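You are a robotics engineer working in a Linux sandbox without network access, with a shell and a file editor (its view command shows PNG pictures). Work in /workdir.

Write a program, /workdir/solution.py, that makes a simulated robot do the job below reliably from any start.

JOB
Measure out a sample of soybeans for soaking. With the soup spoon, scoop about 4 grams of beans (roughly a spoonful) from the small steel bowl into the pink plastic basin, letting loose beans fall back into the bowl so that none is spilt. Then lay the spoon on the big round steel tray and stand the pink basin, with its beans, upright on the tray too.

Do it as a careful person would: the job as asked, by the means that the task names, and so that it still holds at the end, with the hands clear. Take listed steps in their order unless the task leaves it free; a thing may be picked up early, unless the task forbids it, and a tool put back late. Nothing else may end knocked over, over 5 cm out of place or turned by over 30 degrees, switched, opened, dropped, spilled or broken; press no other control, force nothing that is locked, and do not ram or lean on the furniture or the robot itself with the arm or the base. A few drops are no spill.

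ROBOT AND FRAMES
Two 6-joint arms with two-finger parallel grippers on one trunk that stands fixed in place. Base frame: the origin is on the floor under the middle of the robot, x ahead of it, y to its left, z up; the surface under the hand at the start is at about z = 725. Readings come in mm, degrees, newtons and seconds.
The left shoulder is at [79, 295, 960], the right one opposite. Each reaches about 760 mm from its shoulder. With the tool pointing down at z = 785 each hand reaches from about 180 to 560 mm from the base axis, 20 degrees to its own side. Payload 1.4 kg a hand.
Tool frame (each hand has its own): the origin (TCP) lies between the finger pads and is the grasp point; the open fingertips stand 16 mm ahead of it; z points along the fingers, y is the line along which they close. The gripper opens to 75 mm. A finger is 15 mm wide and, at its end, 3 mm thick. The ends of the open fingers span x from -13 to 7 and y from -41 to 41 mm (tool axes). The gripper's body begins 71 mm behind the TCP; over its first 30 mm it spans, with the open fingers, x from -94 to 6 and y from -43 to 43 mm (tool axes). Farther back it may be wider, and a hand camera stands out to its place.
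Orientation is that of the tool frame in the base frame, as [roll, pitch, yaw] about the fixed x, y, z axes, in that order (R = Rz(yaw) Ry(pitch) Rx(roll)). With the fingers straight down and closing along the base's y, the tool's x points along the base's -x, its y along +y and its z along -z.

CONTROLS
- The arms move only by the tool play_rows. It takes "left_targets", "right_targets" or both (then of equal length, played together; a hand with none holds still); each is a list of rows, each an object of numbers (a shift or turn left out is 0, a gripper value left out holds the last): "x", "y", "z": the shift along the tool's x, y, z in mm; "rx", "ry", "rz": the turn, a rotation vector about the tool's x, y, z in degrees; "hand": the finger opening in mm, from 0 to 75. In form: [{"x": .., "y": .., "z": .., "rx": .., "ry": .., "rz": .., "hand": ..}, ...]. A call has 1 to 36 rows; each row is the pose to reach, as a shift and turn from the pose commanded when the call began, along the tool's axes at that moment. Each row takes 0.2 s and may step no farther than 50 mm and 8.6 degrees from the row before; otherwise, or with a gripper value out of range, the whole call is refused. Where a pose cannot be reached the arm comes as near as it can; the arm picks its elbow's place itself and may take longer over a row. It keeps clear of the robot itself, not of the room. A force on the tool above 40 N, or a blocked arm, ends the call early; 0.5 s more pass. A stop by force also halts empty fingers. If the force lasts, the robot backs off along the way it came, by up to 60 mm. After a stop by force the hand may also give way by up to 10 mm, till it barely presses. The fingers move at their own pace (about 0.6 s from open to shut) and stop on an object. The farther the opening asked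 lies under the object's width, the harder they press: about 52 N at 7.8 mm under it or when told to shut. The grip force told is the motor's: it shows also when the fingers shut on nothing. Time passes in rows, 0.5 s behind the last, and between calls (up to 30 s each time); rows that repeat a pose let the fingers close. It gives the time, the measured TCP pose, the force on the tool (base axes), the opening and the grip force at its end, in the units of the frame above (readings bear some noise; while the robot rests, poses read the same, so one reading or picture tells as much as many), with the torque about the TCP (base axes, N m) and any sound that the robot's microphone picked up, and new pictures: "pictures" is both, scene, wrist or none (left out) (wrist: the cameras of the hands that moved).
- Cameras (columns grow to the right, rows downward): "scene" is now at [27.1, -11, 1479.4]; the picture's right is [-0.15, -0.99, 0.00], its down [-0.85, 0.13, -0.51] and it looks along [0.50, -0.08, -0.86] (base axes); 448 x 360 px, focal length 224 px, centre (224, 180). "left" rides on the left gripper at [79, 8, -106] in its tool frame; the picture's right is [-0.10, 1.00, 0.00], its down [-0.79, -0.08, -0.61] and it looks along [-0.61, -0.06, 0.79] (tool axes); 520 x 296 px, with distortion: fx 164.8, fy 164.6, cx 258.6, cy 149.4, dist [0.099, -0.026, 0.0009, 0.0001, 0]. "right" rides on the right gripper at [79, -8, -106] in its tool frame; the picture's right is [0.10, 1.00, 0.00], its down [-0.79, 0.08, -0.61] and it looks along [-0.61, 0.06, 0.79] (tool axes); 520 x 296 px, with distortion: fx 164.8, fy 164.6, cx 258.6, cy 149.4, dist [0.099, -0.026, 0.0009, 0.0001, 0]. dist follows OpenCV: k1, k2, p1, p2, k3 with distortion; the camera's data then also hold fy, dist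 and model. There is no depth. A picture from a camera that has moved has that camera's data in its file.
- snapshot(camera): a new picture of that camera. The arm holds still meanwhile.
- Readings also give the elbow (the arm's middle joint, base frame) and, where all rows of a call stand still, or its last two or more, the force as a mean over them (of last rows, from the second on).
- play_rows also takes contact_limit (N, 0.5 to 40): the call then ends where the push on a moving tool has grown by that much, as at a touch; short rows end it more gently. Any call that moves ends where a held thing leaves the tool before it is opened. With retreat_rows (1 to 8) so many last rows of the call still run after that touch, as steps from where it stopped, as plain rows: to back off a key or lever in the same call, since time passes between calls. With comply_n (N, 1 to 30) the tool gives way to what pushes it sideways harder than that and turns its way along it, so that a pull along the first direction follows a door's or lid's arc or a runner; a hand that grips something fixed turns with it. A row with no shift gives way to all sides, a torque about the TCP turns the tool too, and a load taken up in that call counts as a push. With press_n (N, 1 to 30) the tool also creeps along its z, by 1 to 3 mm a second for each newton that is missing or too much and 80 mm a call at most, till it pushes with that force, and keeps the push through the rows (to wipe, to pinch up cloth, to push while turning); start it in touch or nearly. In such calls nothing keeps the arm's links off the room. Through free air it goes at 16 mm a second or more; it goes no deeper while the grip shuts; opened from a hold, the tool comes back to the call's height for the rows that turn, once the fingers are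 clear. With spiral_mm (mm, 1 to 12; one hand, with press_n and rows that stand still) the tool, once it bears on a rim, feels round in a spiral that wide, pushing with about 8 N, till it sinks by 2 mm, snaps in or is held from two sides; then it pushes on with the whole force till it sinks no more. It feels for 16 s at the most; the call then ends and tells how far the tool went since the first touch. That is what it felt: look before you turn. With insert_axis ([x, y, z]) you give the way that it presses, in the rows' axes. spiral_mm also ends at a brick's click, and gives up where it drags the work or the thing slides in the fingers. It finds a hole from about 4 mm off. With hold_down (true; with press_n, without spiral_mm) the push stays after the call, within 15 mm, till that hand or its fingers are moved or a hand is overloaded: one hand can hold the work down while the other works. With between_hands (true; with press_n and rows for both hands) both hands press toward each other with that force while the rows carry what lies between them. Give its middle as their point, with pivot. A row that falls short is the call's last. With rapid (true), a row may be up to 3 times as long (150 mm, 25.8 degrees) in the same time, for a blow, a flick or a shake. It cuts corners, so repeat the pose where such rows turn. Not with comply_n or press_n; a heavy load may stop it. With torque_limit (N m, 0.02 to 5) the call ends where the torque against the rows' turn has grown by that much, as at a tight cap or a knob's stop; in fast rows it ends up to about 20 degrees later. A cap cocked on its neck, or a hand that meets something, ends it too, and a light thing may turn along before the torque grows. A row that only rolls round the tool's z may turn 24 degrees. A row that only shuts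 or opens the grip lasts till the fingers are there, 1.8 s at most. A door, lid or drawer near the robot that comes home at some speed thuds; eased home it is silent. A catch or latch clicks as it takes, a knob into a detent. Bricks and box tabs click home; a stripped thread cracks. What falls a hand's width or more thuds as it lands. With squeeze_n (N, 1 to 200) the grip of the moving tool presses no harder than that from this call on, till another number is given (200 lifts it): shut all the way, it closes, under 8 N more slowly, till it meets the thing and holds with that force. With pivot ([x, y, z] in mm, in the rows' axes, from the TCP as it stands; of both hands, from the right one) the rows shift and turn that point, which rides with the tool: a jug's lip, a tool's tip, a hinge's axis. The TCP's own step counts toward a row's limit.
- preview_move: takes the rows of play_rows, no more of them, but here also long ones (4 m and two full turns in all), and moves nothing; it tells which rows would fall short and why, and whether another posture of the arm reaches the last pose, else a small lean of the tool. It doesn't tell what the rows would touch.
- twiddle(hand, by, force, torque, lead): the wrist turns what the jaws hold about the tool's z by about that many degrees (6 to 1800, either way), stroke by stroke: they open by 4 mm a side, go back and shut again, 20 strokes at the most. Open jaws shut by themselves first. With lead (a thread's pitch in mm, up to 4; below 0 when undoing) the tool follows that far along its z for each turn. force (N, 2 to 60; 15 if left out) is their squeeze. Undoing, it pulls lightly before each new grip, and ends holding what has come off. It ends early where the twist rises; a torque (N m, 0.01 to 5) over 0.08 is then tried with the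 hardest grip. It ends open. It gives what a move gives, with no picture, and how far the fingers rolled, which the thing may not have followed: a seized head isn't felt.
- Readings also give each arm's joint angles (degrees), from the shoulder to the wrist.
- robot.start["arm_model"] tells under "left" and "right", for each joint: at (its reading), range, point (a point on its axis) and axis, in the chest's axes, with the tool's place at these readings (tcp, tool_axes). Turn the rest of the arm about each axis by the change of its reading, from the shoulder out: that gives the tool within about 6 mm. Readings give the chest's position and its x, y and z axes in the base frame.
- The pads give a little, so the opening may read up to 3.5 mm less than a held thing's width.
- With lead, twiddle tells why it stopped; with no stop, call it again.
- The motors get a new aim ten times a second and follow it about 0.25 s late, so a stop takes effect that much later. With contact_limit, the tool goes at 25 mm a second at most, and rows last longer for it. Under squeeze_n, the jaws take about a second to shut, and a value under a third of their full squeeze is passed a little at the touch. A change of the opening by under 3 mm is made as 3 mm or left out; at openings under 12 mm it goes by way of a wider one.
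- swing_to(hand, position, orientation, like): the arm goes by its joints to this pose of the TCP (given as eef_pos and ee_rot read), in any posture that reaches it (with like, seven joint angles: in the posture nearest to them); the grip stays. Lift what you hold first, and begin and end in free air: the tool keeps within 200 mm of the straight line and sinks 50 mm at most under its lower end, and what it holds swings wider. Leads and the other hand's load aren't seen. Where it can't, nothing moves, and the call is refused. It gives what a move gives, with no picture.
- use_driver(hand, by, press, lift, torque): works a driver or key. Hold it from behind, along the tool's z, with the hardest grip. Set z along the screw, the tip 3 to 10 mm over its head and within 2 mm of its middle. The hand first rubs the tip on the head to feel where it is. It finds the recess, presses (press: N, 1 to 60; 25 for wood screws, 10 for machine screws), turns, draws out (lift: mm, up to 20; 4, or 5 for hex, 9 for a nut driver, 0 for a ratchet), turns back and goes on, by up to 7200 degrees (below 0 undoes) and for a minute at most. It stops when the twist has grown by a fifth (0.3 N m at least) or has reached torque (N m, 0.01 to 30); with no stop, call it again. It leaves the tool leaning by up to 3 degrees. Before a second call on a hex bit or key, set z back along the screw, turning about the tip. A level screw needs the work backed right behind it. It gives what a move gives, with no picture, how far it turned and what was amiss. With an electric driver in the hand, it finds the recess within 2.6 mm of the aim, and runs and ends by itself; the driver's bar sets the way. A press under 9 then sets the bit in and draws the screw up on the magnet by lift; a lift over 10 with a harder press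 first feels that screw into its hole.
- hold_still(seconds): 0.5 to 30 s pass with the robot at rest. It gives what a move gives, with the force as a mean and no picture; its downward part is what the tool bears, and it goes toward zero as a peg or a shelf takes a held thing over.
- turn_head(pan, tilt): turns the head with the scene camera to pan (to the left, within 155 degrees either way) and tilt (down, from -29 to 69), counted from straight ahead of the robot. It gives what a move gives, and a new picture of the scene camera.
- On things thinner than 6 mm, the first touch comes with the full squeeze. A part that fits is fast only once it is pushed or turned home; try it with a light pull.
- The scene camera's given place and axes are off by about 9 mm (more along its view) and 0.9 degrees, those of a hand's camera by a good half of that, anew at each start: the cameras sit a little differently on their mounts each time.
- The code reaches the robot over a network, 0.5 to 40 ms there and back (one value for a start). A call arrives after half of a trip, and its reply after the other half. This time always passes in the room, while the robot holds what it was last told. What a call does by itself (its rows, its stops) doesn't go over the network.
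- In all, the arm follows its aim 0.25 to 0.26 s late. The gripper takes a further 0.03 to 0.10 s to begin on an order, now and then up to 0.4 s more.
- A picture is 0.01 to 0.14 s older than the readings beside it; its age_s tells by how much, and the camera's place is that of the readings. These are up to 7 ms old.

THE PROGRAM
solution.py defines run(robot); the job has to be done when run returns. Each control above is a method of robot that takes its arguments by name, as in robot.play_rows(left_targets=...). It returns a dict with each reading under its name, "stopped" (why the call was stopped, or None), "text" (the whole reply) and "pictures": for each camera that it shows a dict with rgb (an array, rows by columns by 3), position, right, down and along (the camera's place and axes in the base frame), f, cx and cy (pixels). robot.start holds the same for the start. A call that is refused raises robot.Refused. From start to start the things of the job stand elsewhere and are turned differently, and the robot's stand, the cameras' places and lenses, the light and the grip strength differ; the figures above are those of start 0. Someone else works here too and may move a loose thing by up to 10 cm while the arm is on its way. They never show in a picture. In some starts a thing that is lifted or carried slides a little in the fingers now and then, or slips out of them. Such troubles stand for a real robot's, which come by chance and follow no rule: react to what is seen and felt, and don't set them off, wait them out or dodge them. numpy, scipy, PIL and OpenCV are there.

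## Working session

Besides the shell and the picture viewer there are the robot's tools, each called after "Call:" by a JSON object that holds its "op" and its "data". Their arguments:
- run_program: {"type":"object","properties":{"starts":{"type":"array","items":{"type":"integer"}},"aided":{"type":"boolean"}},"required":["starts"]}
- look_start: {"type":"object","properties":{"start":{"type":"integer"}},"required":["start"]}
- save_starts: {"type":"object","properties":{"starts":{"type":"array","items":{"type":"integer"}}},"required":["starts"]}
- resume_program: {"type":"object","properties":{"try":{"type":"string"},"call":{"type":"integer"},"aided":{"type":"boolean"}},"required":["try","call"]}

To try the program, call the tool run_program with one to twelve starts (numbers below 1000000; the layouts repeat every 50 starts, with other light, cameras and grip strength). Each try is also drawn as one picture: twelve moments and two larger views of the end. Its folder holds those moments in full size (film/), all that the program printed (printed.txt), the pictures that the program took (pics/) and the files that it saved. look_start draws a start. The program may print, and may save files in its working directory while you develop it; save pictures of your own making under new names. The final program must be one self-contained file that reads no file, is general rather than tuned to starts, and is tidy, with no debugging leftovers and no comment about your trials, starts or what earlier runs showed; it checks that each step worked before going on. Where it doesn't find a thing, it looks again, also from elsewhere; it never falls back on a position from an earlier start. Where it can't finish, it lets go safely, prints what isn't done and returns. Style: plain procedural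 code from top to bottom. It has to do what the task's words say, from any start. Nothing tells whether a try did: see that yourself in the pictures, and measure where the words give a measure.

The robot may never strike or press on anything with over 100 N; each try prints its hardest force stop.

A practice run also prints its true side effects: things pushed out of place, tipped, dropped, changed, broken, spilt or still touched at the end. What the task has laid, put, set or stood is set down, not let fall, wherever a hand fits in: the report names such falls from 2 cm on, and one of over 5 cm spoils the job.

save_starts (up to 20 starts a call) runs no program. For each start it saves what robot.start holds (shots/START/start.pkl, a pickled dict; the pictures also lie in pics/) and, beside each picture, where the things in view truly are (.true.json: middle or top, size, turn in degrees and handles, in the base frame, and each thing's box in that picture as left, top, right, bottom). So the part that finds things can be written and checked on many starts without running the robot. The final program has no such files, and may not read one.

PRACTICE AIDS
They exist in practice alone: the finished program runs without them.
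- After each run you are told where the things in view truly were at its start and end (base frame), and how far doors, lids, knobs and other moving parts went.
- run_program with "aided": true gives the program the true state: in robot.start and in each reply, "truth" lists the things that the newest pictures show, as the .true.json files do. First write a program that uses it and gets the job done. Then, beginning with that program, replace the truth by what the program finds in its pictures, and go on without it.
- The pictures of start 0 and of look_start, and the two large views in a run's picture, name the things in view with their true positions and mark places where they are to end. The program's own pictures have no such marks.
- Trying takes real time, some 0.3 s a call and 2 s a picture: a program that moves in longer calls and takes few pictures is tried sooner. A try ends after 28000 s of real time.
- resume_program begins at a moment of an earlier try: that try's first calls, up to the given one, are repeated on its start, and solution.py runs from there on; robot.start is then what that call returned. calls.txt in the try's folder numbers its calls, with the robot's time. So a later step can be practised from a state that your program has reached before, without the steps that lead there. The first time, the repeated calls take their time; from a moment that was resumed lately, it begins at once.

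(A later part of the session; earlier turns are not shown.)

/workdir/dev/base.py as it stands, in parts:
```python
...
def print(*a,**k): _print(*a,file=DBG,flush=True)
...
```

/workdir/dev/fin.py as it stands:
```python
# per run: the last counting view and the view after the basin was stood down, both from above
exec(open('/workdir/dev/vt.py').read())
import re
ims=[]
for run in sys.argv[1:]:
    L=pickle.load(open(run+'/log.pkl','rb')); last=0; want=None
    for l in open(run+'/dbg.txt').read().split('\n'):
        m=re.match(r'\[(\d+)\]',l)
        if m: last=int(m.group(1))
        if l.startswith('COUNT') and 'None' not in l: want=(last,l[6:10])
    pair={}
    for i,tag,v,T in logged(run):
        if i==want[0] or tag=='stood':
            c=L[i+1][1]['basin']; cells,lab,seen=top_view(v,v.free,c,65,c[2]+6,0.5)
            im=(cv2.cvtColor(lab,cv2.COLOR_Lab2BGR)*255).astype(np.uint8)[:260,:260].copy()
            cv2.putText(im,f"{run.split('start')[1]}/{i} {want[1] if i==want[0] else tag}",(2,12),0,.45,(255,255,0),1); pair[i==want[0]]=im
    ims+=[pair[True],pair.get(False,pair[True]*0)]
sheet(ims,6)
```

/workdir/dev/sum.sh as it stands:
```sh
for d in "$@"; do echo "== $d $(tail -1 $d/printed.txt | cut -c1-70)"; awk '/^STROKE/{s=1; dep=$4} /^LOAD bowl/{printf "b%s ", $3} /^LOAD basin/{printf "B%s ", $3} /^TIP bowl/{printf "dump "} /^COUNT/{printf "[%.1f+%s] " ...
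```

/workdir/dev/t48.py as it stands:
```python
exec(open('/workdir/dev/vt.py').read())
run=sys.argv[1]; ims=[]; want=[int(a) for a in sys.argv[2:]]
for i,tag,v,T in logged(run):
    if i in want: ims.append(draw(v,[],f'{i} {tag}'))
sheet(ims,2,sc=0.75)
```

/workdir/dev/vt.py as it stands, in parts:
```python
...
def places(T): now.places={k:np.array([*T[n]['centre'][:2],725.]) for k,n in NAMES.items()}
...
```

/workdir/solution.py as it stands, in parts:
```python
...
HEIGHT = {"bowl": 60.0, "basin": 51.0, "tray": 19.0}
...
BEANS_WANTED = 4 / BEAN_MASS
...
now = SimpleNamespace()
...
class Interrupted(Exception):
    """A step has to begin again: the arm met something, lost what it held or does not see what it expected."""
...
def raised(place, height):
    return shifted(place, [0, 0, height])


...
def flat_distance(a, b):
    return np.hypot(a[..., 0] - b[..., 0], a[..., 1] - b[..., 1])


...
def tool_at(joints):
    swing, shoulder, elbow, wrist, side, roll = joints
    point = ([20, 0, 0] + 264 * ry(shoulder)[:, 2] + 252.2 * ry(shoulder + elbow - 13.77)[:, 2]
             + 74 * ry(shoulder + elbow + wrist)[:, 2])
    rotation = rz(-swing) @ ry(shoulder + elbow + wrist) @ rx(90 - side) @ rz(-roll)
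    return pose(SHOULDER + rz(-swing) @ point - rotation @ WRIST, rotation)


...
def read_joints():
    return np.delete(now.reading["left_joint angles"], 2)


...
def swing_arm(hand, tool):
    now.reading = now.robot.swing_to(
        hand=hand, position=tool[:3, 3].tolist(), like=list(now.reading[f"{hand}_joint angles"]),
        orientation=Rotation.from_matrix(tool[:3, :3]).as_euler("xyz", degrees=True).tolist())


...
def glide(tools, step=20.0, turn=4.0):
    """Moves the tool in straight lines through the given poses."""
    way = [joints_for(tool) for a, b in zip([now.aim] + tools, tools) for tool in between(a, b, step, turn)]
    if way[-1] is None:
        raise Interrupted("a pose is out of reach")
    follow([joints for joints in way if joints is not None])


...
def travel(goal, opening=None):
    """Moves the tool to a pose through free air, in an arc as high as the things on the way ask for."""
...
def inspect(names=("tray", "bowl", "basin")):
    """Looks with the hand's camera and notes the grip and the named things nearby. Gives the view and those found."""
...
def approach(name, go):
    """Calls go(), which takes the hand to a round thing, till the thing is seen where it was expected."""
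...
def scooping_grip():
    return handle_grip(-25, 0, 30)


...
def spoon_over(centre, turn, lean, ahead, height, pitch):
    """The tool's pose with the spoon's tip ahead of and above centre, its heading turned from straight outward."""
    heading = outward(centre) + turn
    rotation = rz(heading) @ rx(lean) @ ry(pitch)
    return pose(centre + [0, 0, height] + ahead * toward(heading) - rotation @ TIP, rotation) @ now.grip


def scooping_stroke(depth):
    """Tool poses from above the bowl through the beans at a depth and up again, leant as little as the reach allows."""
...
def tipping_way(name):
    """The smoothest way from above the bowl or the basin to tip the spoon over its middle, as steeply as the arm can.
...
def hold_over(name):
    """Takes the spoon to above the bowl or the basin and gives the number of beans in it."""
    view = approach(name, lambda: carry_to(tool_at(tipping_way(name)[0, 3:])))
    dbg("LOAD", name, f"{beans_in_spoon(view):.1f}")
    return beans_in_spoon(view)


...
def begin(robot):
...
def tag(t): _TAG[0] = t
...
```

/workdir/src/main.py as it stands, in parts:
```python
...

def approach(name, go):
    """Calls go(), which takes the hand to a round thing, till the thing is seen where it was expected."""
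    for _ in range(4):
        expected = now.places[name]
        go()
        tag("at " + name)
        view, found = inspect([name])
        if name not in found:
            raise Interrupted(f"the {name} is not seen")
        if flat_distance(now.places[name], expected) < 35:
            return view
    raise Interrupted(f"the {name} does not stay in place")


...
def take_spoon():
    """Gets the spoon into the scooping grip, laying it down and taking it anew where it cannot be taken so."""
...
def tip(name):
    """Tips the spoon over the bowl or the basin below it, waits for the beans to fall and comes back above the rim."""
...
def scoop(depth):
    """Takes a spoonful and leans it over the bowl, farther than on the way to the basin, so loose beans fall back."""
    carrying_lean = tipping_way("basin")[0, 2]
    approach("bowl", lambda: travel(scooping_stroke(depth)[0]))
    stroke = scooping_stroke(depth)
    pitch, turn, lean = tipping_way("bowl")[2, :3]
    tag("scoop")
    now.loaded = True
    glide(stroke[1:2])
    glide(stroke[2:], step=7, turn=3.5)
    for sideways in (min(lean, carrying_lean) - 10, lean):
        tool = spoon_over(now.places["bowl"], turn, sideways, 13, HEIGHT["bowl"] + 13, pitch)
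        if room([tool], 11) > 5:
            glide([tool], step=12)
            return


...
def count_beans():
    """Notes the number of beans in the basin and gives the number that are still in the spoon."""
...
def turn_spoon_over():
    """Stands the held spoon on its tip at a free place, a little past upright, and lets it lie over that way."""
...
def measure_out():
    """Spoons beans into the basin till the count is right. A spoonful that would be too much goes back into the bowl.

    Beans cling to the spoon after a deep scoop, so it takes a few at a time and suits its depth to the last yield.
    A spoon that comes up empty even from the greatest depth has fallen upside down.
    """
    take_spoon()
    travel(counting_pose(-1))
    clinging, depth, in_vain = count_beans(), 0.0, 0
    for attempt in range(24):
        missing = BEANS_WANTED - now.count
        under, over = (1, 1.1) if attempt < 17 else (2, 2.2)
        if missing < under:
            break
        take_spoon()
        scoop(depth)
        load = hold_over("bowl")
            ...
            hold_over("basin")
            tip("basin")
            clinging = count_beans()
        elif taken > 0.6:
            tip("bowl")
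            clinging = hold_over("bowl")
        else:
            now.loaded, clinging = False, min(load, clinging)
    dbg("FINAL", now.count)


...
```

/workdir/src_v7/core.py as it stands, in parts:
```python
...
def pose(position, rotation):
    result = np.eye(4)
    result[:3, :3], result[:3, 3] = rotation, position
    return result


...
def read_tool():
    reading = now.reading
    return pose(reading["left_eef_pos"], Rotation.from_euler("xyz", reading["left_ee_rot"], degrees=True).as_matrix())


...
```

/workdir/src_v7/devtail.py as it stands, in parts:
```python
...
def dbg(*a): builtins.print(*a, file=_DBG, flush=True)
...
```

```bash
cd /workdir && python3 -W ignore dev/t48.py runs/044_start646 71 82 99 104 97 69
```

```text
(no output)
```

View /workdir/dev/m0.png

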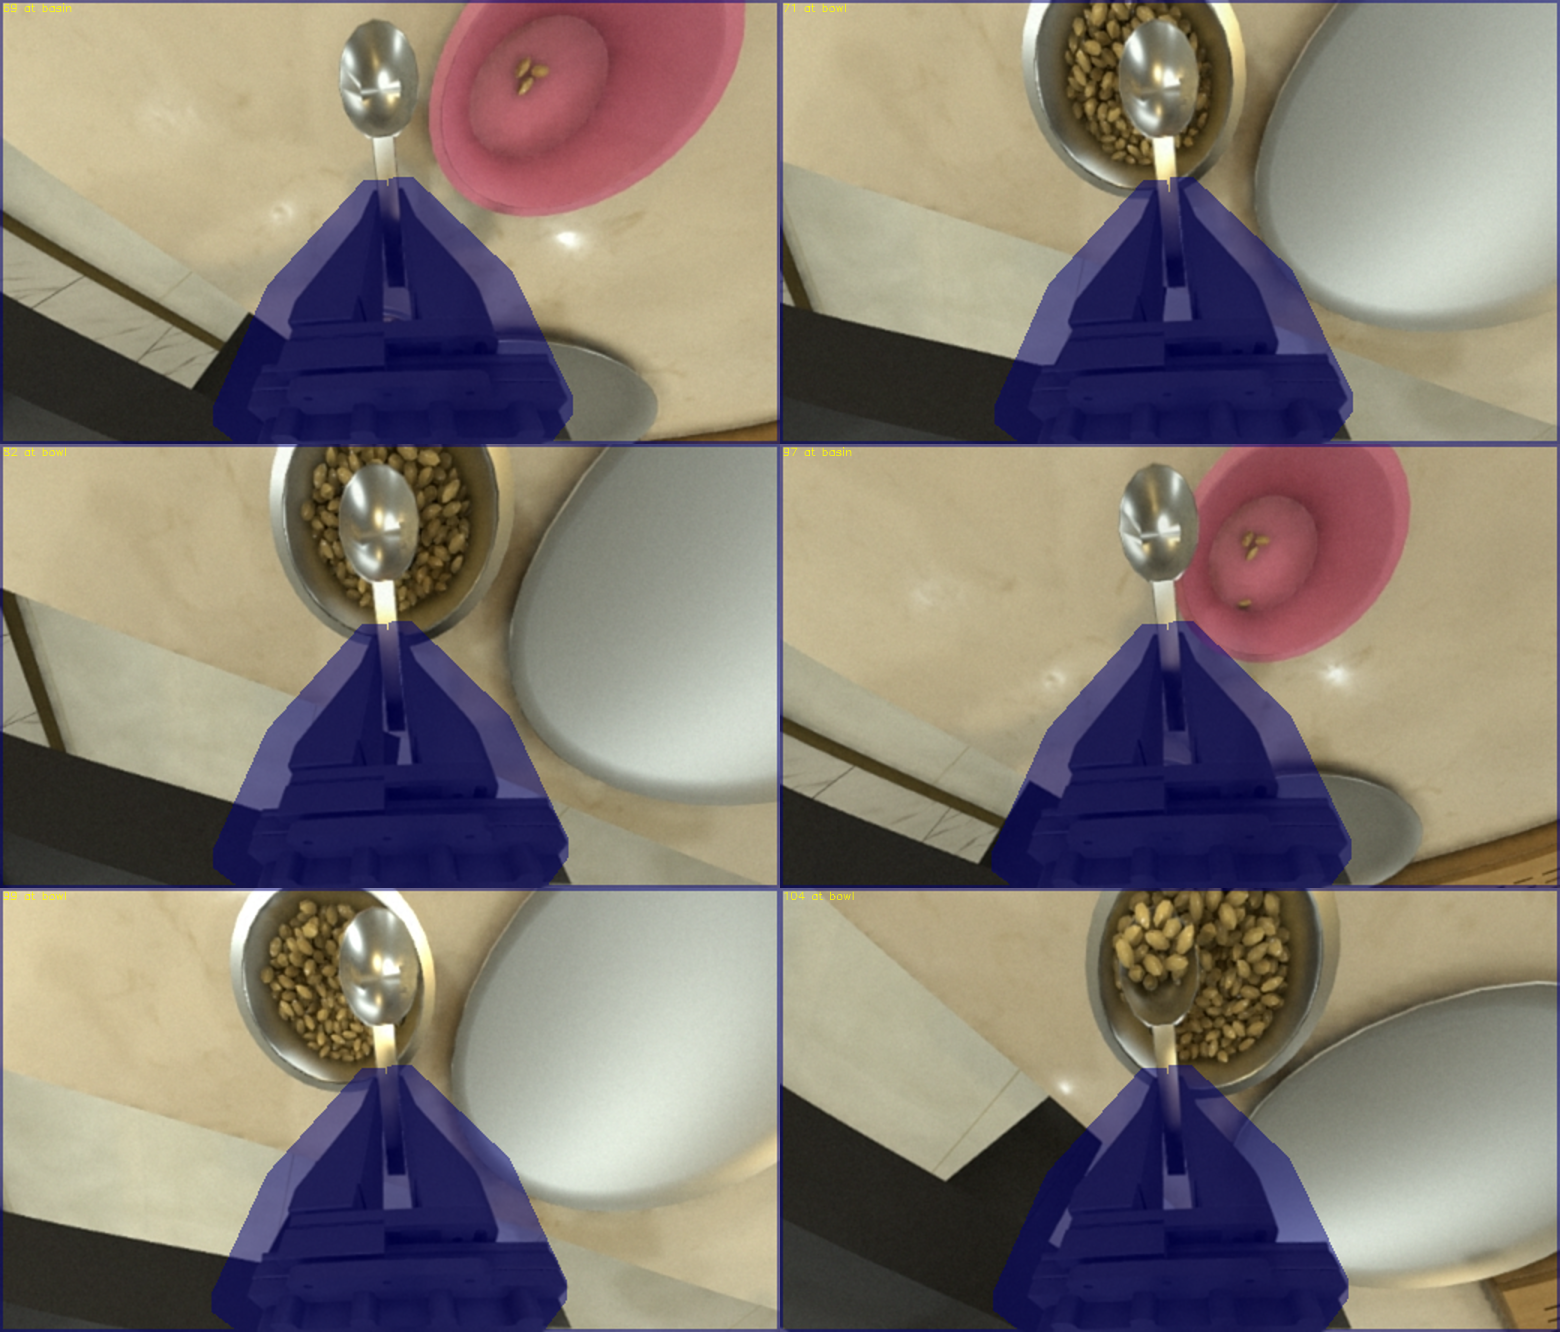

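```bash
cd /workdir && cat > dev/t72.py <<'EOF'
import glob,re,sys,numpy as np,pickle
np.set_printoptions(precision=1,suppress=True,linewidth=160)
rows=[]
for d in sorted(glob.glob('runs/03[7-9]_start*')+glob.glob('runs/04*_start*')):
    try: L=open(d+'/dbg.txt').read().splitlines()
    except: continue
    est=None;pend=None;cling=0;last=None;dep=0;prev=None;frm='C'
    for l in L:
        t=l.split()
        if not t: continue
        m=re.match(r'\s+round bowl \[([^\]]*)\]',l)
        if m: prev=est; est=np.array([float(x) for x in m.group(1).split()])
        if t[0]=='STROKE': dep=float(t[3]); turn=int(t[1]); lean=int(t[2])
        if 'play_rows scoop' in l and pend is None: pend=(est,dep,turn,lean,int(t[0][1:-1]),last)
        if t[0]=='RECOVER': pend=None
        if t[0]=='LOAD' and t[1]=='bowl':
            if pend: rows.append((d,pend[4],pend[0],est,pend[1],pend[2],pend[3],float(t[2])-cling,pend[5])); pend=None; last='L'
            else: cling=float(t[2]); last='D'
        if t[0]=='COUNT': cling=float(t[2]); last='C'
pickle.dump(rows,open('/tmp/rows.pkl','wb'))
print(len(rows))
D=np.array([r[2]-r[3] for r in rows])
for k in 'CLD':
    s=np.array([r[8]==k for r in rows]); print(k,s.sum(),'pre-post mean',D[s].mean(0),'sd',D[s].std(0))
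for r,dd in zip(rows,D):
    if np.linalg.norm(dd)>15: print(r[0][5:],r[1],dd,'z',r[2][2],r[3][2],'dep',round(r[4]),'turn',r[5],r[6],'load',round(r[7],1),r[8])
# within-run regression
X=[];Y=[]
for d in set(r[0] for r in rows):
    R=[r for r in rows if r[0]==d and not ('646' in d and r[1]>104)]
    if len(R)<3: continue
    x=np.array([[r[4],r[2][2],r[3][2],r[8]=='C',r[8]=='D'] for r in R],float); y=np.array([r[7] for r in R])
    X.append(x-x.mean(0));Y.append(y-y.mean())
X=np.vstack(X);Y=np.concatenate(Y)
c=np.linalg.lstsq(X,Y,rcond=None)[0]; print('coef',c.round(2).tolist(),'sd',Y.std(),(Y-X@c).std(),X.std(0))
EOF
python3 dev/t72.py
```

```text
494
C 237 pre-post mean [ 0.7  0.4 -0.5] sd [1.8 2.2 2.4]
L 170 pre-post mean [ 0.3 -0.8  0.3] sd [1.9 1.7 1.7]
D 87 pre-post mean [1.2 0.4 0.7] sd [1.9 2.1 2.2]
044_start646 72 [-6.8 11.1 -8.7] z 719.2 727.9 dep -4 turn 67 0 load 5.6 C
044_start646 100 [-13.7  19.7 -19.9] z 710.2 730.1 dep -4 turn 67 0 load 17.6 C
coef [0.19, -0.39, 0.16, 1.44, -0.22] sd 2.117363799420631 1.8536890915945705 [3.2 1.2 0.5 0.5 0.3]
```

```bash
cd /workdir && cat dev/build.sh && sed -n 95,102p runs/044_start646/calls.txt | cut -c1-150 && cat > dev/exp.py <<'EOF'
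def _run(robot):
    begin(robot)
    now.camera_error = -np.array([5., .7, .6])
    now.places = dict(tray=np.array([462.4, -230.3, 725.]), bowl=np.array([417.9, 30.4, 725.5]), basin=np.array([686.1, 164.2, 740.]))
    now.held, now.grip = "spoon", scooping_grip()
    now.command = now.aim = tool_at(read_joints())
    swing_arm("left", now.command)
    tag("x"); inspect(["bowl"]); print("flipped?", now.places["bowl"])
    now.places["bowl"] = np.array([417.9, 30.4, 725.5])
    for k in range(2):
        approach("bowl", lambda: travel(scooping_stroke(0)[0])); print("stroke0", now.places["bowl"], read_joints())
    for k in range(2):
        hold_over("bowl"); print("over", now.places["bowl"], read_joints())
        approach("bowl", lambda: travel(scooping_stroke(0)[0])); print("stroke0", now.places["bowl"], read_joints())
    stroke = scooping_stroke(0)
    glide([raised(stroke[-1], 20)])
    approach("bowl", lambda: travel(scooping_stroke(0)[0])); print("stroke0 after last", now.places["bowl"], read_joints())
    glide([tool_at(tipping_way("bowl")[0, 3:])])
    pitch, turn, lean = tipping_way("bowl")[2, :3]
    glide([spoon_over(now.places["bowl"], turn, -30, 13, HEIGHT["bowl"] + 33, pitch)], step=12)
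    approach("bowl", lambda: travel(scooping_stroke(0)[0])); print("stroke0 after lean", now.places["bowl"], read_joints())
EOF
sh dev/build.sh dev/exp.py; tail -25 solution.py | head -8
```

```text
cd /workdir; cat src/core.py src/vision.py src/main.py $1 src/devtail.py > solution.py
95 185.6 s snapshot
96 186.8 s play_rows
97 186.8 s snapshot
98 190.1 s play_rows
99 190.2 s snapshot
100 193.7 s play_rows
101 197.2 s play_rows
102 200.1 s play_rows
    glide([spoon_over(now.places["bowl"], turn, -30, 13, HEIGHT["bowl"] + 33, pitch)], step=12)
    approach("bowl", lambda: travel(scooping_stroke(0)[0])); print("stroke0 after lean", now.places["bowl"], read_joints())


import pickle, builtins
np.set_printoptions(precision=1, suppress=True, linewidth=170)
_LOG = []; _DBG = open("dbg.txt", "w"); _TAG = [""]
def dbg(*a): builtins.print(*a, file=_DBG, flush=True)
```

```bash
cd /workdir && sed -i 's/^def _run(robot):/def run(robot):/' dev/exp.py && sh dev/build.sh dev/exp.py
```

```text
(no output)
```

Call:
{"op": "resume_program", "data": {"try": "044_start646", "call": 98, "aided": true}}

```text
start 646: the program ran to its end; ended at 209 s after 21 calls; force stops 1, the hardest at 40 N; side effects: spoon is still touched; picture: runs/045_start646/film.png
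truly, at the start (base frame, mm): soup spoon middle [346.0, 213.0, 731.0], turned 101.0 degrees; steel bowl middle [428.0, 36.0, 755.0], turned 170.0 degrees; plastic basin middle [673.0, 155.0, 751.0], turned -97.0 degrees; round tray middle [460.0, -228.0, 735.0], turned 90.0 degrees
truly, at the end (base frame, mm): soup spoon middle [400.0, 16.0, 818.0], turned 115.0 degrees; steel bowl middle [428.0, 36.0, 755.0], turned 170.0 degrees; plastic basin middle [673.0, 155.0, 751.0], turned -97.0 degrees; round tray middle [460.0, -228.0, 735.0], turned 90.0 degrees; tea cup middle [502.0, -669.0, 781.0], turned 90.0 degrees
flipped? [418.1  33.1 726.5]
stroke0 [423.6  33.4 729.4] [ 54.8  37.8  91.9  48.9 104.9 -96.7]
stroke0 [423.7  31.1 729.4] [ 54.   37.6  90.2  50.3 104.9 -96.4]
over [420.5  32.9 727.9] [ 52.6  43.3  75.8  61.3 100.  -84.9]
stroke0 [421.8  31.  729.9] [ 54.9  38.2  90.9  49.8 105.8 -94.8]
over [421.   32.5 726.1] [ 52.8  43.   76.1  61.5 100.  -84.8]
stroke0 [422.4  30.4 730. ] [ 54.9  38.1  91.2  49.3 106.  -95.3]
stroke0 after last [422.3  30.2 728.3] [ 53.9  37.9  89.5  50.8 104.4 -96.5]
stroke0 after lean [421.2  30.7 728.2] [ 54.7  38.8  89.2  50.7 105.4 -95.3]
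```

```bash
cd /workdir && python3 - <<'EOF'
s=open('dev/exp.py').read()
s=s.replace('''    now.command = now.aim = tool_at(read_joints())
    swing_arm("left", now.command)
''','''    now.command = now.aim = pose([372.7, 5.1, 839.7], read_tool()[:3, :3])
''').replace('''    now.places["bowl"] = np.array([417.9, 30.4, 725.5])
    for k''','''    for k''')
open('dev/exp.py','w').write(s)
EOF
sh dev/build.sh dev/exp.py
```

```text
(no output)
```

Call:
{"op": "resume_program", "data": {"try": "044_start646", "call": 98, "aided": true}}

```text
start 646: the program ran to its end; ended at 212 s after 20 calls; force stops 0; side effects: spoon is still touched; picture: runs/046_start646/film.png
truly, at the start (base frame, mm): soup spoon middle [346.0, 213.0, 731.0], turned 101.0 degrees; steel bowl middle [428.0, 36.0, 755.0], turned 170.0 degrees; plastic basin middle [673.0, 155.0, 751.0], turned -97.0 degrees; round tray middle [460.0, -228.0, 735.0], turned 90.0 degrees
truly, at the end (base frame, mm): soup spoon middle [392.0, 20.0, 808.0], turned 114.0 degrees; steel bowl middle [428.0, 36.0, 755.0], turned 170.0 degrees; plastic basin middle [673.0, 155.0, 751.0], turned -97.0 degrees; round tray middle [460.0, -228.0, 735.0], turned 90.0 degrees; tea cup middle [502.0, -669.0, 781.0], turned 90.0 degrees
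flipped? [400.7  53.2 709.9]
stroke0 [423.8  36.8 734.5] [ 55.2  36.5  99.6  44.7 104.2 -93.5]
stroke0 [423.4  33.3 728.7] [ 53.6  39.7  87.2  53.8 103.9 -94.9]
over [418.9  32.4 725.6] [ 52.4  50.6  65.1  68.4  99.6 -74.2]
stroke0 [421.6  31.6 729.1] [ 55.9  39.5  91.1  49.8 105.9 -94.4]
over [418.3  32.  726.1] [ 52.8  50.6  65.1  68.4  99.7 -74. ]
stroke0 [421.5  31.7 730.2] [ 55.6  40.   90.3  50.8 105.5 -93.9]
stroke0 after last [421.8  31.3 729.1] [ 54.7  38.1  90.2  50.8 104.8 -95.5]
stroke0 after lean [421.7  32.  728.9] [ 55.1  39.6  90.1  50.9 105.1 -95.3]
```

```bash
cd /workdir && cp -r src src_v8 && python3 - <<'EOF'
s=open('src/main.py').read()
s=s.replace('''def approach(name, go):
    """Calls go(), which takes the hand to a round thing, till the thing is seen where it was expected."""''','''def approach(name, go, within=35):
    """Calls go(), which takes the hand to a round thing, till the thing is seen where it was expected."""''')
s=s.replace('''        if flat_distance(now.places[name], expected) < 35:
            return view''','''        if np.linalg.norm(now.places[name] - expected) < within:
            return view''')
s=s.replace('''    approach("bowl", lambda: travel(scooping_stroke(depth)[0]))
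''','''    approach("bowl", lambda: travel(scooping_stroke(depth)[0]), within=9)
''')
old=s[s.index('    clinging, depth, in_vain = count_beans(), 0.0, 0'):s.index('    dbg("FINAL", now.count)')]
new='''    clinging, stuck, depth, in_vain = count_beans(), 0, 0.0, 0
    for attempt in range(24):
        missing = BEANS_WANTED - now.count
        under, over = (1, 1.1) if attempt < 17 else (2, 2.2)
        if missing < under:
            break
        take_spoon()
        scoop(depth)
        load = hold_over("bowl")
        taken = load - clinging
        depth = np.clip(depth + np.clip(min(missing, 3.5) - taken, -4, 3), -12, 15)
        in_vain = in_vain + 1 if depth == 15 and taken <= 0.6 else 0
        if in_vain == 3:
            turn_spoon_over()
            raise Interrupted("the spoon was upside down")
        if taken <= 0.6:
            now.loaded, clinging = False, min(load, clinging)
            continue
        # Clinging beans may yet come off with the rest, unless they have stuck through two tippings.
        if load - (clinging + min(stuck, clinging)) / 2 < missing + over:
            hold_over("basin")
            tip("basin")
            stuck, clinging = clinging, count_beans()
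        else:
            tip("bowl")
            stuck, clinging = clinging, hold_over("bowl")
'''
s=s.replace(old,new)
open('src/main.py','w').write(s)
EOF
sh dev/build.sh && python3 -c "import ast;ast.parse(open('/workdir/solution.py').read())"
```

```text
(no output)
```

Call:
{"op": "run_program", "data": {"starts": [646,696,746,654,663,669,672,683,689,690,657,699], "aided": true}}

```text
start 646: the program ran to its end; ended at 252 s after 135 calls; force stops 0; side effects: none; picture: runs/047_start646/film.png
truly, at the start (base frame, mm): soup spoon middle [346.0, 213.0, 731.0], turned 101.0 degrees; steel bowl middle [428.0, 36.0, 755.0], turned 170.0 degrees; plastic basin middle [673.0, 155.0, 751.0], turned -97.0 degrees; round tray middle [460.0, -228.0, 735.0], turned 90.0 degrees
truly, at the end (base frame, mm): soup spoon middle [479.0, -156.0, 735.0], turned 108.0 degrees; steel bowl middle [428.0, 36.0, 755.0], turned 170.0 degrees; plastic basin middle [388.0, -252.0, 755.0], turned -139.0 degrees; round tray middle [460.0, -227.0, 735.0], turned 90.0 degrees; tea cup middle [502.0, -669.0, 781.0], turned 90.0 degrees
Done: the basin holds about 3.8 g and stands on the tray with the spoon.

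start 696: the program ran to its end; ended at 153 s after 95 calls; force stops 0; side effects: none; picture: runs/047_start696/film.png
truly, at the start (base frame, mm): soup spoon middle [347.0, 213.0, 731.0], turned 101.0 degrees; steel bowl middle [428.0, 36.0, 755.0], turned 170.0 degrees; plastic basin middle [673.0, 155.0, 751.0], turned -97.0 degrees; round tray middle [460.0, -228.0, 735.0], turned 90.0 degrees
truly, at the end (base frame, mm): soup spoon middle [515.0, -199.0, 735.0], turned 98.0 degrees; steel bowl middle [428.0, 36.0, 755.0], turned 170.0 degrees; plastic basin middle [393.0, -255.0, 755.0], turned -137.0 degrees; round tray middle [460.0, -227.0, 735.0], turned 90.0 degrees; tea cup middle [501.0, -669.0, 781.0], turned 90.0 degrees
Done: the basin holds about 3.8 g and stands on the tray with the spoon.

start 746: the program ran to its end; ended at 285 s after 150 calls; force stops 0; side effects: none; picture: runs/047_start746/film.png
truly, at the start (base frame, mm): soup spoon middle [347.0, 213.0, 731.0], turned 101.0 degrees; steel bowl middle [428.0, 36.0, 755.0], turned 170.0 degrees; plastic basin middle [673.0, 155.0, 751.0], turned -97.0 degrees; round tray middle [460.0, -228.0, 735.0], turned 90.0 degrees
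truly, at the end (base frame, mm): soup spoon middle [473.0, -199.0, 735.0], turned 94.0 degrees; steel bowl middle [428.0, 36.0, 755.0], turned 170.0 degrees; plastic basin middle [415.0, -277.0, 755.0], turned -145.0 degrees; round tray middle [460.0, -227.0, 735.0], turned 90.0 degrees; tea cup middle [501.0, -669.0, 781.0], turned 90.0 degrees
Done: the basin holds about 3.8 g and stands on the tray with the spoon.

start 654: the program ran to its end; ended at 284 s after 151 calls; force stops 0; side effects: none; picture: runs/047_start654/film.png
truly, at the start (base frame, mm): soup spoon middle [352.0, 330.0, 731.0], turned -117.0 degrees; steel bowl middle [420.0, 100.0, 755.0], turned 90.0 degrees; plastic basin middle [529.0, 253.0, 751.0], turned -99.0 degrees; round tray middle [360.0, -128.0, 735.0], turned 90.0 degrees
truly, at the end (base frame, mm): soup spoon middle [405.0, -99.0, 735.0], turned 100.0 degrees; steel bowl middle [420.0, 100.0, 755.0], turned 90.0 degrees; plastic basin middle [352.0, -211.0, 755.0], turned -148.0 degrees; round tray middle [360.0, -128.0, 735.0], turned 90.0 degrees; tea cup middle [401.0, -569.0, 781.0], turned 90.0 degrees; tea cup middle [408.0, -645.0, 781.0], turned 90.0 degrees; tea cup middle [472.0, -648.0, 781.0], turned 90.0 degrees; tea tray middle [515.0, -500.0, 742.0], turned 87.0 degrees; teapot lid middle [568.0, -616.0, 888.0], turned -120.0 degrees; teapot middle [569.0, -613.0, 818.0], turned -120.0 degrees
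Done: the basin holds about 3.8 g and stands on the tray with the spoon.

start 663: the program ran to its end; ended at 335 s after 169 calls; force stops 0; side effects: none; picture: runs/047_start663/film.png
truly, at the start (base frame, mm): soup spoon middle [256.0, 231.0, 731.0], turned 105.0 degrees; steel bowl middle [470.0, 50.0, 755.0], turned 90.0 degrees; plastic basin middle [554.0, 230.0, 751.0], turned 57.0 degrees; round tray middle [410.0, -178.0, 735.0], turned 90.0 degrees
truly, at the end (base frame, mm): soup spoon middle [450.0, -154.0, 735.0], turned 98.0 degrees; steel bowl middle [470.0, 50.0, 755.0], turned 90.0 degrees; plastic basin middle [397.0, -257.0, 755.0], turned 13.0 degrees; round tray middle [410.0, -179.0, 735.0], turned 90.0 degrees; tea cup middle [452.0, -619.0, 781.0], turned 90.0 degrees; tea cup middle [458.0, -695.0, 781.0], turned 90.0 degrees; tea tray middle [565.0, -550.0, 742.0], turned 87.0 degrees; tea cup middle [523.0, -698.0, 781.0], turned 90.0 degrees
Done: the basin holds about 4.9 g and stands on the tray with the spoon.

start 669: the program ran to its end; ended at 251 s after 122 calls; force stops 0; side effects: none; picture: runs/047_start669/film.png
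truly, at the start (base frame, mm): soup spoon middle [390.0, 191.0, 731.0], turned 151.0 degrees; steel bowl middle [569.0, 84.0, 755.0], turned -108.0 degrees; plastic basin middle [618.0, 283.0, 751.0], turned 125.0 degrees; round tray middle [460.0, -178.0, 735.0], turned 90.0 degrees
truly, at the end (base frame, mm): soup spoon middle [495.0, -151.0, 735.0], turned 104.0 degrees; steel bowl middle [569.0, 84.0, 755.0], turned -108.0 degrees; plastic basin middle [419.0, -244.0, 755.0], turned 77.0 degrees; round tray middle [460.0, -177.0, 735.0], turned 90.0 degrees; tea cup middle [502.0, -619.0, 781.0], turned 90.0 degrees; tea cup middle [508.0, -695.0, 781.0], turned 90.0 degrees
Done: the basin holds about 3.8 g and stands on the tray with the spoon.

start 672: the program ran to its end; ended at 272 s after 130 calls; force stops 0; side effects: none; picture: runs/047_start672/film.png
truly, at the start (base frame, mm): soup spoon middle [332.0, 349.0, 731.0], turned 32.0 degrees; steel bowl middle [480.0, 156.0, 755.0], turned 104.0 degrees; plastic basin middle [684.0, 234.0, 751.0], turned 171.0 degrees; round tray middle [460.0, -178.0, 735.0], turned 90.0 degrees
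truly, at the end (base frame, mm): soup spoon middle [517.0, -137.0, 735.0], turned 105.0 degrees; steel bowl middle [480.0, 156.0, 755.0], turned 104.0 degrees; plastic basin middle [407.0, -231.0, 755.0], turned 127.0 degrees; round tray middle [460.0, -177.0, 735.0], turned 90.0 degrees; tea cup middle [502.0, -619.0, 781.0], turned 90.0 degrees; tea cup middle [508.0, -695.0, 781.0], turned 90.0 degrees
Done: the basin holds about 4.3 g and stands on the tray with the spoon.

start 683: the program ran to its end; ended at 231 s after 146 calls; force stops 0; side effects: none; picture: runs/047_start683/film.png
truly, at the start (base frame, mm): soup spoon middle [371.0, 143.0, 731.0], turned 47.0 degrees; steel bowl middle [583.0, 70.0, 755.0], turned -175.0 degrees; plastic basin middle [529.0, 337.0, 751.0], turned 160.0 degrees; round tray middle [460.0, -178.0, 735.0], turned 90.0 degrees
truly, at the end (base frame, mm): soup spoon middle [394.0, -201.0, 735.0], turned -28.0 degrees; steel bowl middle [583.0, 70.0, 755.0], turned -175.0 degrees; plastic basin middle [504.0, -156.0, 755.0], turned 114.0 degrees; round tray middle [459.0, -177.0, 735.0], turned 90.0 degrees; tea cup middle [502.0, -619.0, 781.0], turned 90.0 degrees; tea cup middle [508.0, -695.0, 781.0], turned 90.0 degrees
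Done: the basin holds about 3.8 g and stands on the tray with the spoon.

start 689: the program ran to its end; ended at 266 s after 141 calls; force stops 0; side effects: none; picture: runs/047_start689/film.png
truly, at the start (base frame, mm): soup spoon middle [226.0, 93.0, 731.0], turned 37.0 degrees; steel bowl middle [504.0, 99.0, 755.0], turned -113.0 degrees; plastic basin middle [461.0, 315.0, 751.0], turned -83.0 degrees; round tray middle [360.0, -178.0, 735.0], turned 90.0 degrees
truly, at the end (base frame, mm): soup spoon middle [398.0, -143.0, 735.0], turned 98.0 degrees; steel bowl middle [504.0, 99.0, 755.0], turned -113.0 degrees; plastic basin middle [355.0, -257.0, 755.0], turned -140.0 degrees; round tray middle [360.0, -177.0, 735.0], turned 90.0 degrees; tea cup middle [401.0, -619.0, 781.0], turned 90.0 degrees; tea cup middle [408.0, -695.0, 781.0], turned 90.0 degrees; tea tray middle [515.0, -550.0, 742.0], turned 87.0 degrees; tea cup middle [472.0, -698.0, 781.0], turned 90.0 degrees; teapot lid middle [568.0, -666.0, 888.0], turned -120.0 degrees; teapot middle [569.0, -663.0, 818.0], turned -120.0 degrees
Done: the basin holds about 3.8 g and stands on the tray with the spoon.

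start 690: the program ran to its end; ended at 382 s after 189 calls; force stops 0; side effects: none; picture: runs/047_start690/film.png
truly, at the start (base frame, mm): soup spoon middle [313.0, 213.0, 731.0], turned -39.0 degrees; steel bowl middle [470.0, 100.0, 755.0], turned 90.0 degrees; plastic basin middle [582.0, 271.0, 751.0], turned -38.0 degrees; round tray middle [410.0, -128.0, 735.0], turned 90.0 degrees
truly, at the end (base frame, mm): soup spoon middle [446.0, -95.0, 735.0], turned 107.0 degrees; steel bowl middle [470.0, 100.0, 755.0], turned 90.0 degrees; plastic basin middle [396.0, -196.0, 755.0], turned -84.0 degrees; round tray middle [409.0, -126.0, 735.0], turned 90.0 degrees; tea cup middle [452.0, -569.0, 781.0], turned 90.0 degrees; tea cup middle [458.0, -645.0, 781.0], turned 90.0 degrees; tea cup middle [523.0, -648.0, 781.0], turned 90.0 degrees; tea tray middle [565.0, -500.0, 742.0], turned 87.0 degrees; teapot lid middle [618.0, -616.0, 888.0], turned -120.0 degrees
Done: the basin holds about 3.8 g and stands on the tray with the spoon.

start 657: the program ran to its end; ended at 230 s after 121 calls; force stops 0; side effects: none; picture: runs/047_start657/film.png
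truly, at the start (base frame, mm): soup spoon middle [357.0, 237.0, 731.0], turned -142.0 degrees; steel bowl middle [520.0, 100.0, 755.0], turned 90.0 degrees; plastic basin middle [669.0, 233.0, 751.0], turned 4.0 degrees; round tray middle [460.0, -128.0, 735.0], turned 90.0 degrees
truly, at the end (base frame, mm): soup spoon middle [492.0, -102.0, 735.0], turned 106.0 degrees; steel bowl middle [520.0, 100.0, 755.0], turned 90.0 degrees; plastic basin middle [433.0, -197.0, 755.0], turned -35.0 degrees; round tray middle [459.0, -128.0, 735.0], turned 90.0 degrees; tea cup middle [501.0, -569.0, 781.0], turned 90.0 degrees; tea cup middle [508.0, -645.0, 781.0], turned 90.0 degrees
Done: the basin holds about 3.8 g and stands on the tray with the spoon.

start 699: the program ran to its end; ended at 341 s after 173 calls; force stops 0; side effects: none; picture: runs/047_start699/film.png
truly, at the start (base frame, mm): soup spoon middle [347.0, 214.0, 731.0], turned -68.0 degrees; steel bowl middle [470.0, 50.0, 755.0], turned 90.0 degrees; plastic basin middle [549.0, 225.0, 751.0], turned 79.0 degrees; round tray middle [410.0, -178.0, 735.0], turned 90.0 degrees
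truly, at the end (base frame, mm): soup spoon middle [444.0, -148.0, 735.0], turned 102.0 degrees; steel bowl middle [470.0, 50.0, 755.0], turned 90.0 degrees; plastic basin middle [386.0, -246.0, 755.0], turned 38.0 degrees; round tray middle [410.0, -178.0, 735.0], turned 90.0 degrees; tea cup middle [451.0, -619.0, 781.0], turned 90.0 degrees; tea cup middle [458.0, -695.0, 781.0], turned 90.0 degrees; tea tray middle [565.0, -550.0, 742.0], turned 87.0 degrees; tea cup middle [522.0, -698.0, 781.0], turned 90.0 degrees
Done: the basin holds about 3.8 g and stands on the tray with the spoon.
```

```bash
cd /workdir && sh dev/sum.sh runs/047_* | cut -c1-600; python3 -W ignore dev/fin.py runs/047_* 2>&1 | tail -3
```

```text
== runs/047_start646 Done: the basin holds about 3.8 g and stands on the tray with the spoo
g relay g [0.0+0.0] [0.0+0.0] |0| b3.1 B3.1 [0.0+0.0] [3.0+0.0] |0| b0.1 |3| b1.4 B1.1 [4.0+0.0] |5| b3.7 B3.2 [0.0+0.0] [7.0+0.0] FINAL 7.0 p p re=7.0 
== runs/047_start654 Done: the basin holds about 3.8 g and stands on the tray with the spoo
g <stopped in row 9 (left hand): the held thing left the tool; > g g <the spoon has swung in the fingers> [0.0+0.0] |0| b4.0 B2.7 [3.0+0.0] |-0| b0.0 |3| b2.8 B2.1 [5.0+0.0] |3| b1.4 B1.0 [6.0+0.0] |4| b1.4 B0.9 [7.0+0.0] FINAL 7.0 p p re=7.0 
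== runs/047_start657 Done: the basin holds about 3.8 g and stands on the tray with the spoo
g [0.0+0.0] [0.0+0.0] |0| b7.2 B5.6 [5.0+1.4] |-4| b3.0 B2.3 [6.0+1.4] |-3| b1.8 |-2| b1.8 |-1| b2.9 B2.1 [7.0+1.4] FINAL 7.0 p p re=8.0 
== runs/047_start663 Done: the basin holds about 4.9 g and stands on the tray with the spoo
g g relay g [0.0+0.0] |0| b5.4 B4.7 [4.0+0.0] |-2| b0.0 |1| b1.3 B1.0 [5.0+0.0] |3| b4.0 dump b0.0 |2| b1.4 B1.0 [5.0+0.0] |3| b0.0 |5| b2.6 B2.1 [7.0+0.0] FINAL 7.0 p p re=9.0 
== runs/047_start669 Done: the basin holds about 3.8 g and stands on the tray with the spoo
g [0.0+0.0] |0| b8.8 dump b0.0 |-4| b2.6 B2.4 [2.0+0.0] |-3| b1.5 B1.1 [3.0+0.0] |-1| b0.0 |2| b5.5 B4.3 [7.0+0.0] FINAL 7.0 p p re=7.0 
== runs/047_start672 Done: the basin holds about 4.3 g and stands on the tray with the spoo
g g [0.0+0.1] |0| b1.6 B1.1 [1.0+0.0] |2| b0.2 |5| b1.4 B1.1 [2.0+0.0] |7| b5.1 B4.3 [6.0+0.0] |5| b2.3 B1.9 [8.0+0.0] FINAL 8.0 p p re=9.0 
== runs/047_start683 Done: the basin holds about 3.8 g and stands on the tray with the spoo
g relay g relay g <stopped in row 5 (left hand): the held thing left the tool; > g [0.0+0.0] |0| b5.7 B4.9 [5.0+0.0] |-2| b2.9 B2.4 [7.0+0.0] FINAL 7.0 p p re=7.0 
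== runs/047_start689 Done: the basin holds about 3.8 g and stands on the tray with the spoo
g relay g [0.0+0.0] |0| b2.8 B2.4 [2.0+0.0] |1| b0.0 |4| b1.3 B1.0 [2.0+0.0] |6| b9.7 dump b0.0 |2| b4.6 B4.4 [7.0+0.0] FINAL 7.0 p p re=7.0 
== runs/047_start690 Done: the basin holds about 3.8 g and stands on the tray with the spoo
g g [0.0+0.0] |0| b5.8 B5.1 [5.0+0.8] |-2| b1.2 |-0| b1.2 |2| b1.2 |4| b2.6 B1.8 [6.0+0.8] |4| b1.2 |5| b5.5 dump b1.3 |2| b3.6 dump b1.2 |1| b7.1 dump b1.2 |-3| b1.4 |-2| b1.4 |-0| b2.6 B2.0 [7.0+0.9] FINAL 7.0 p p re=7.0 
== runs/047_start696 Done: the basin holds about 3.8 g and stands on the tray with the spoo
g relay g [0.0+0.0] [0.0+0.0] |0| b8.5 B7.8 [7.0+0.0] FINAL 7.0 p p re=7.0 
== runs/047_start699 Done: the basin holds about 3.8 g and stands on the tray with the spoo
g relay g [0.0+0.1] |0| b3.5 B2.8 [3.0+0.0] |0| b4.1 B3.0 [6.0+0.0] |-1| b0.3 |1| b0.1 |2| b3.2 dump b0.3 |0| b3.6 dump b0.1 |-2| b0.3 |-1| b0.3 |1| b1.3 B1.0 [7.0+0.0] FINAL 7.0 p p re=7.0 
== runs/047_start746 Done: the basin holds about 3.8 g and stands on the tray with the spoo
g relay g [0.0+0.0] |0| b5.2 B5.3 [5.0+0.0] |-2| b0.0 |1| b0.0 |3| b0.0 |6| b3.5 dump b0.0 |4| b2.5 B2.3 [7.0+0.0] FINAL 7.0 p p re=8.0 
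```

View /workdir/dev/m0.png

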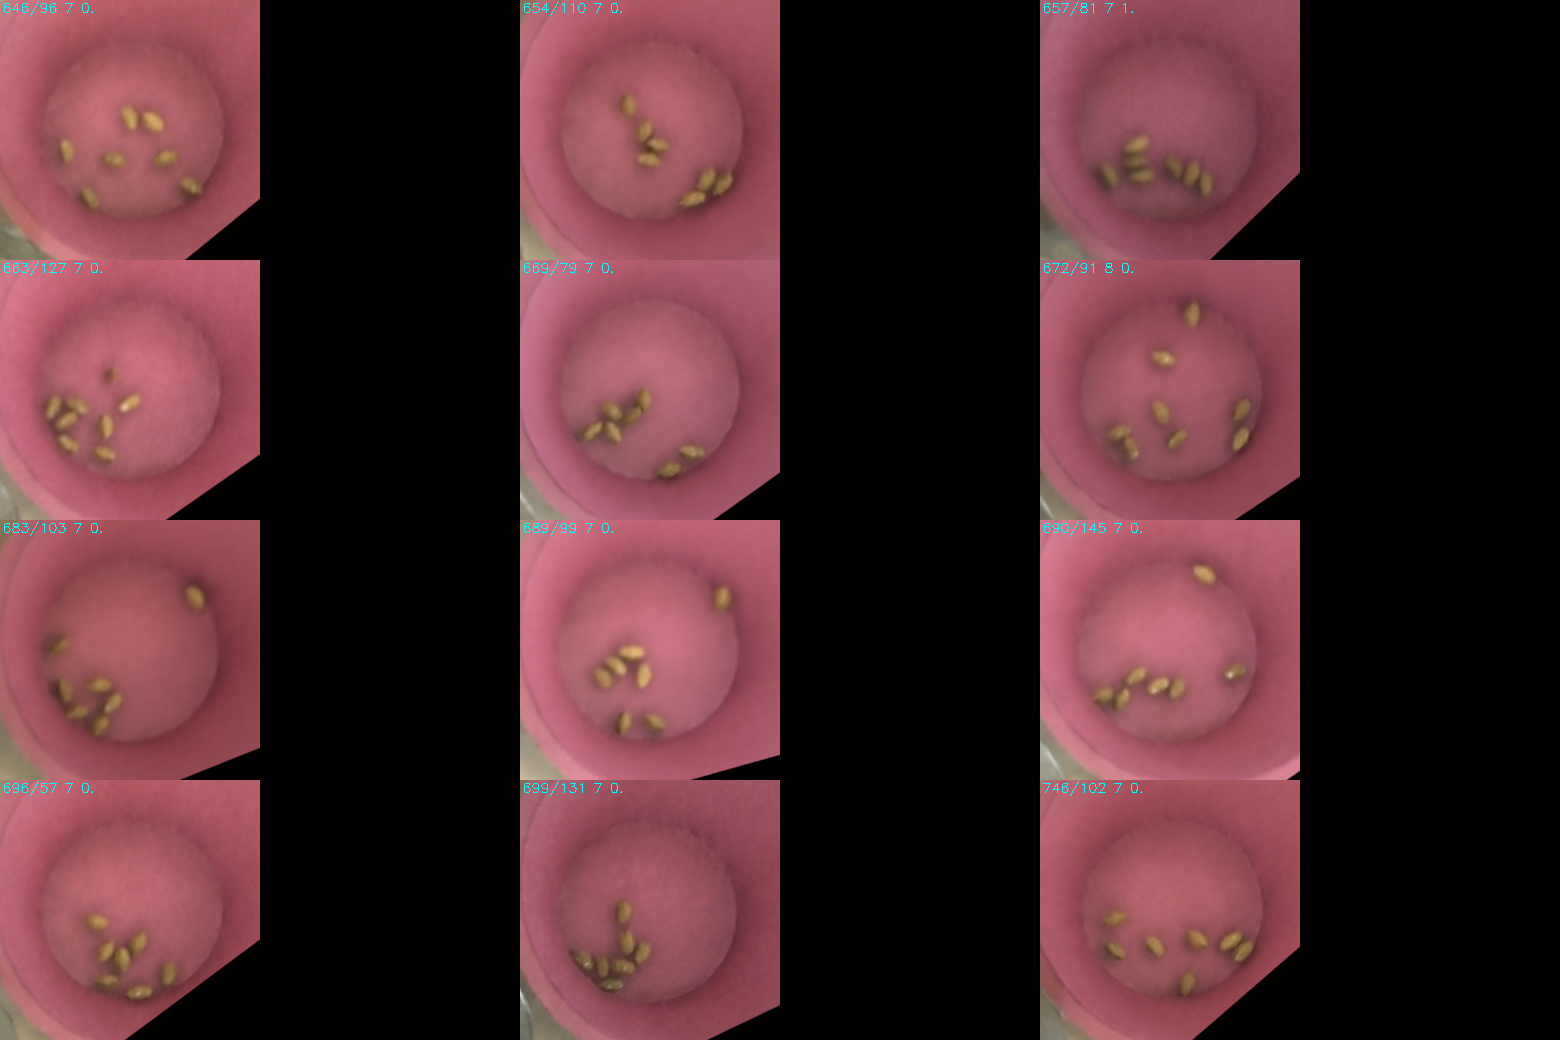

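```bash
cd /workdir && for s in 689 663; do awk '/snapshot/{split($0,a,/[\[\]]/); id=a[2]; tg=$3" "$4} /^LOAD basin|^COUNT|^RECOUNT|^PINCH/{print id, $0}' runs/047_start$s/dbg.txt | tr '\n' ';'; echo; grep -E "snapshot (basin lifted|carry|near basin|recount)" runs/047_start$s/dbg.txt | cut -c1-30 | tr '\n' ';'; echo; done
```

```text
40 COUNT 0 0.0;51 LOAD basin 2.4;55 COUNT 2 0.0;71 LOAD basin 1.0;75 COUNT 2 0.0;95 LOAD basin 4.4;99 COUNT 7 0.0;110 PINCH 0 1 0 20 47;113 PINCH 0 1 0 20 47;139 RECOUNT 7 7;
[116] snapshot near basin t=No;[121] snapshot basin lifted t=;[123] snapshot carry t=None p=;[125] snapshot carry t=None p=;[127] snapshot carry t=None p=;[139] snapshot recount t=None ;
48 COUNT 0 0.0;59 LOAD basin 4.7;63 COUNT 4 0.0;79 LOAD basin 1.0;83 COUNT 5 0.0;103 LOAD basin 1.0;107 COUNT 5 0.0;123 LOAD basin 2.1;127 COUNT 7 0.0;138 PINCH 0 1 0 20 47;141 PINCH 0 1 0 20 47;167 RECOUNT 9 7;
[144] snapshot near basin t=No;[149] snapshot basin lifted t=;[151] snapshot carry t=None p=;[153] snapshot carry t=None p=;[155] snapshot carry t=None p=;[167] snapshot recount t=None ;
```

```bash
cd /workdir && python3 -W ignore dev/t48.py runs/047_start689 71 75 99 116 121 139
```

```text
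(no output)
```

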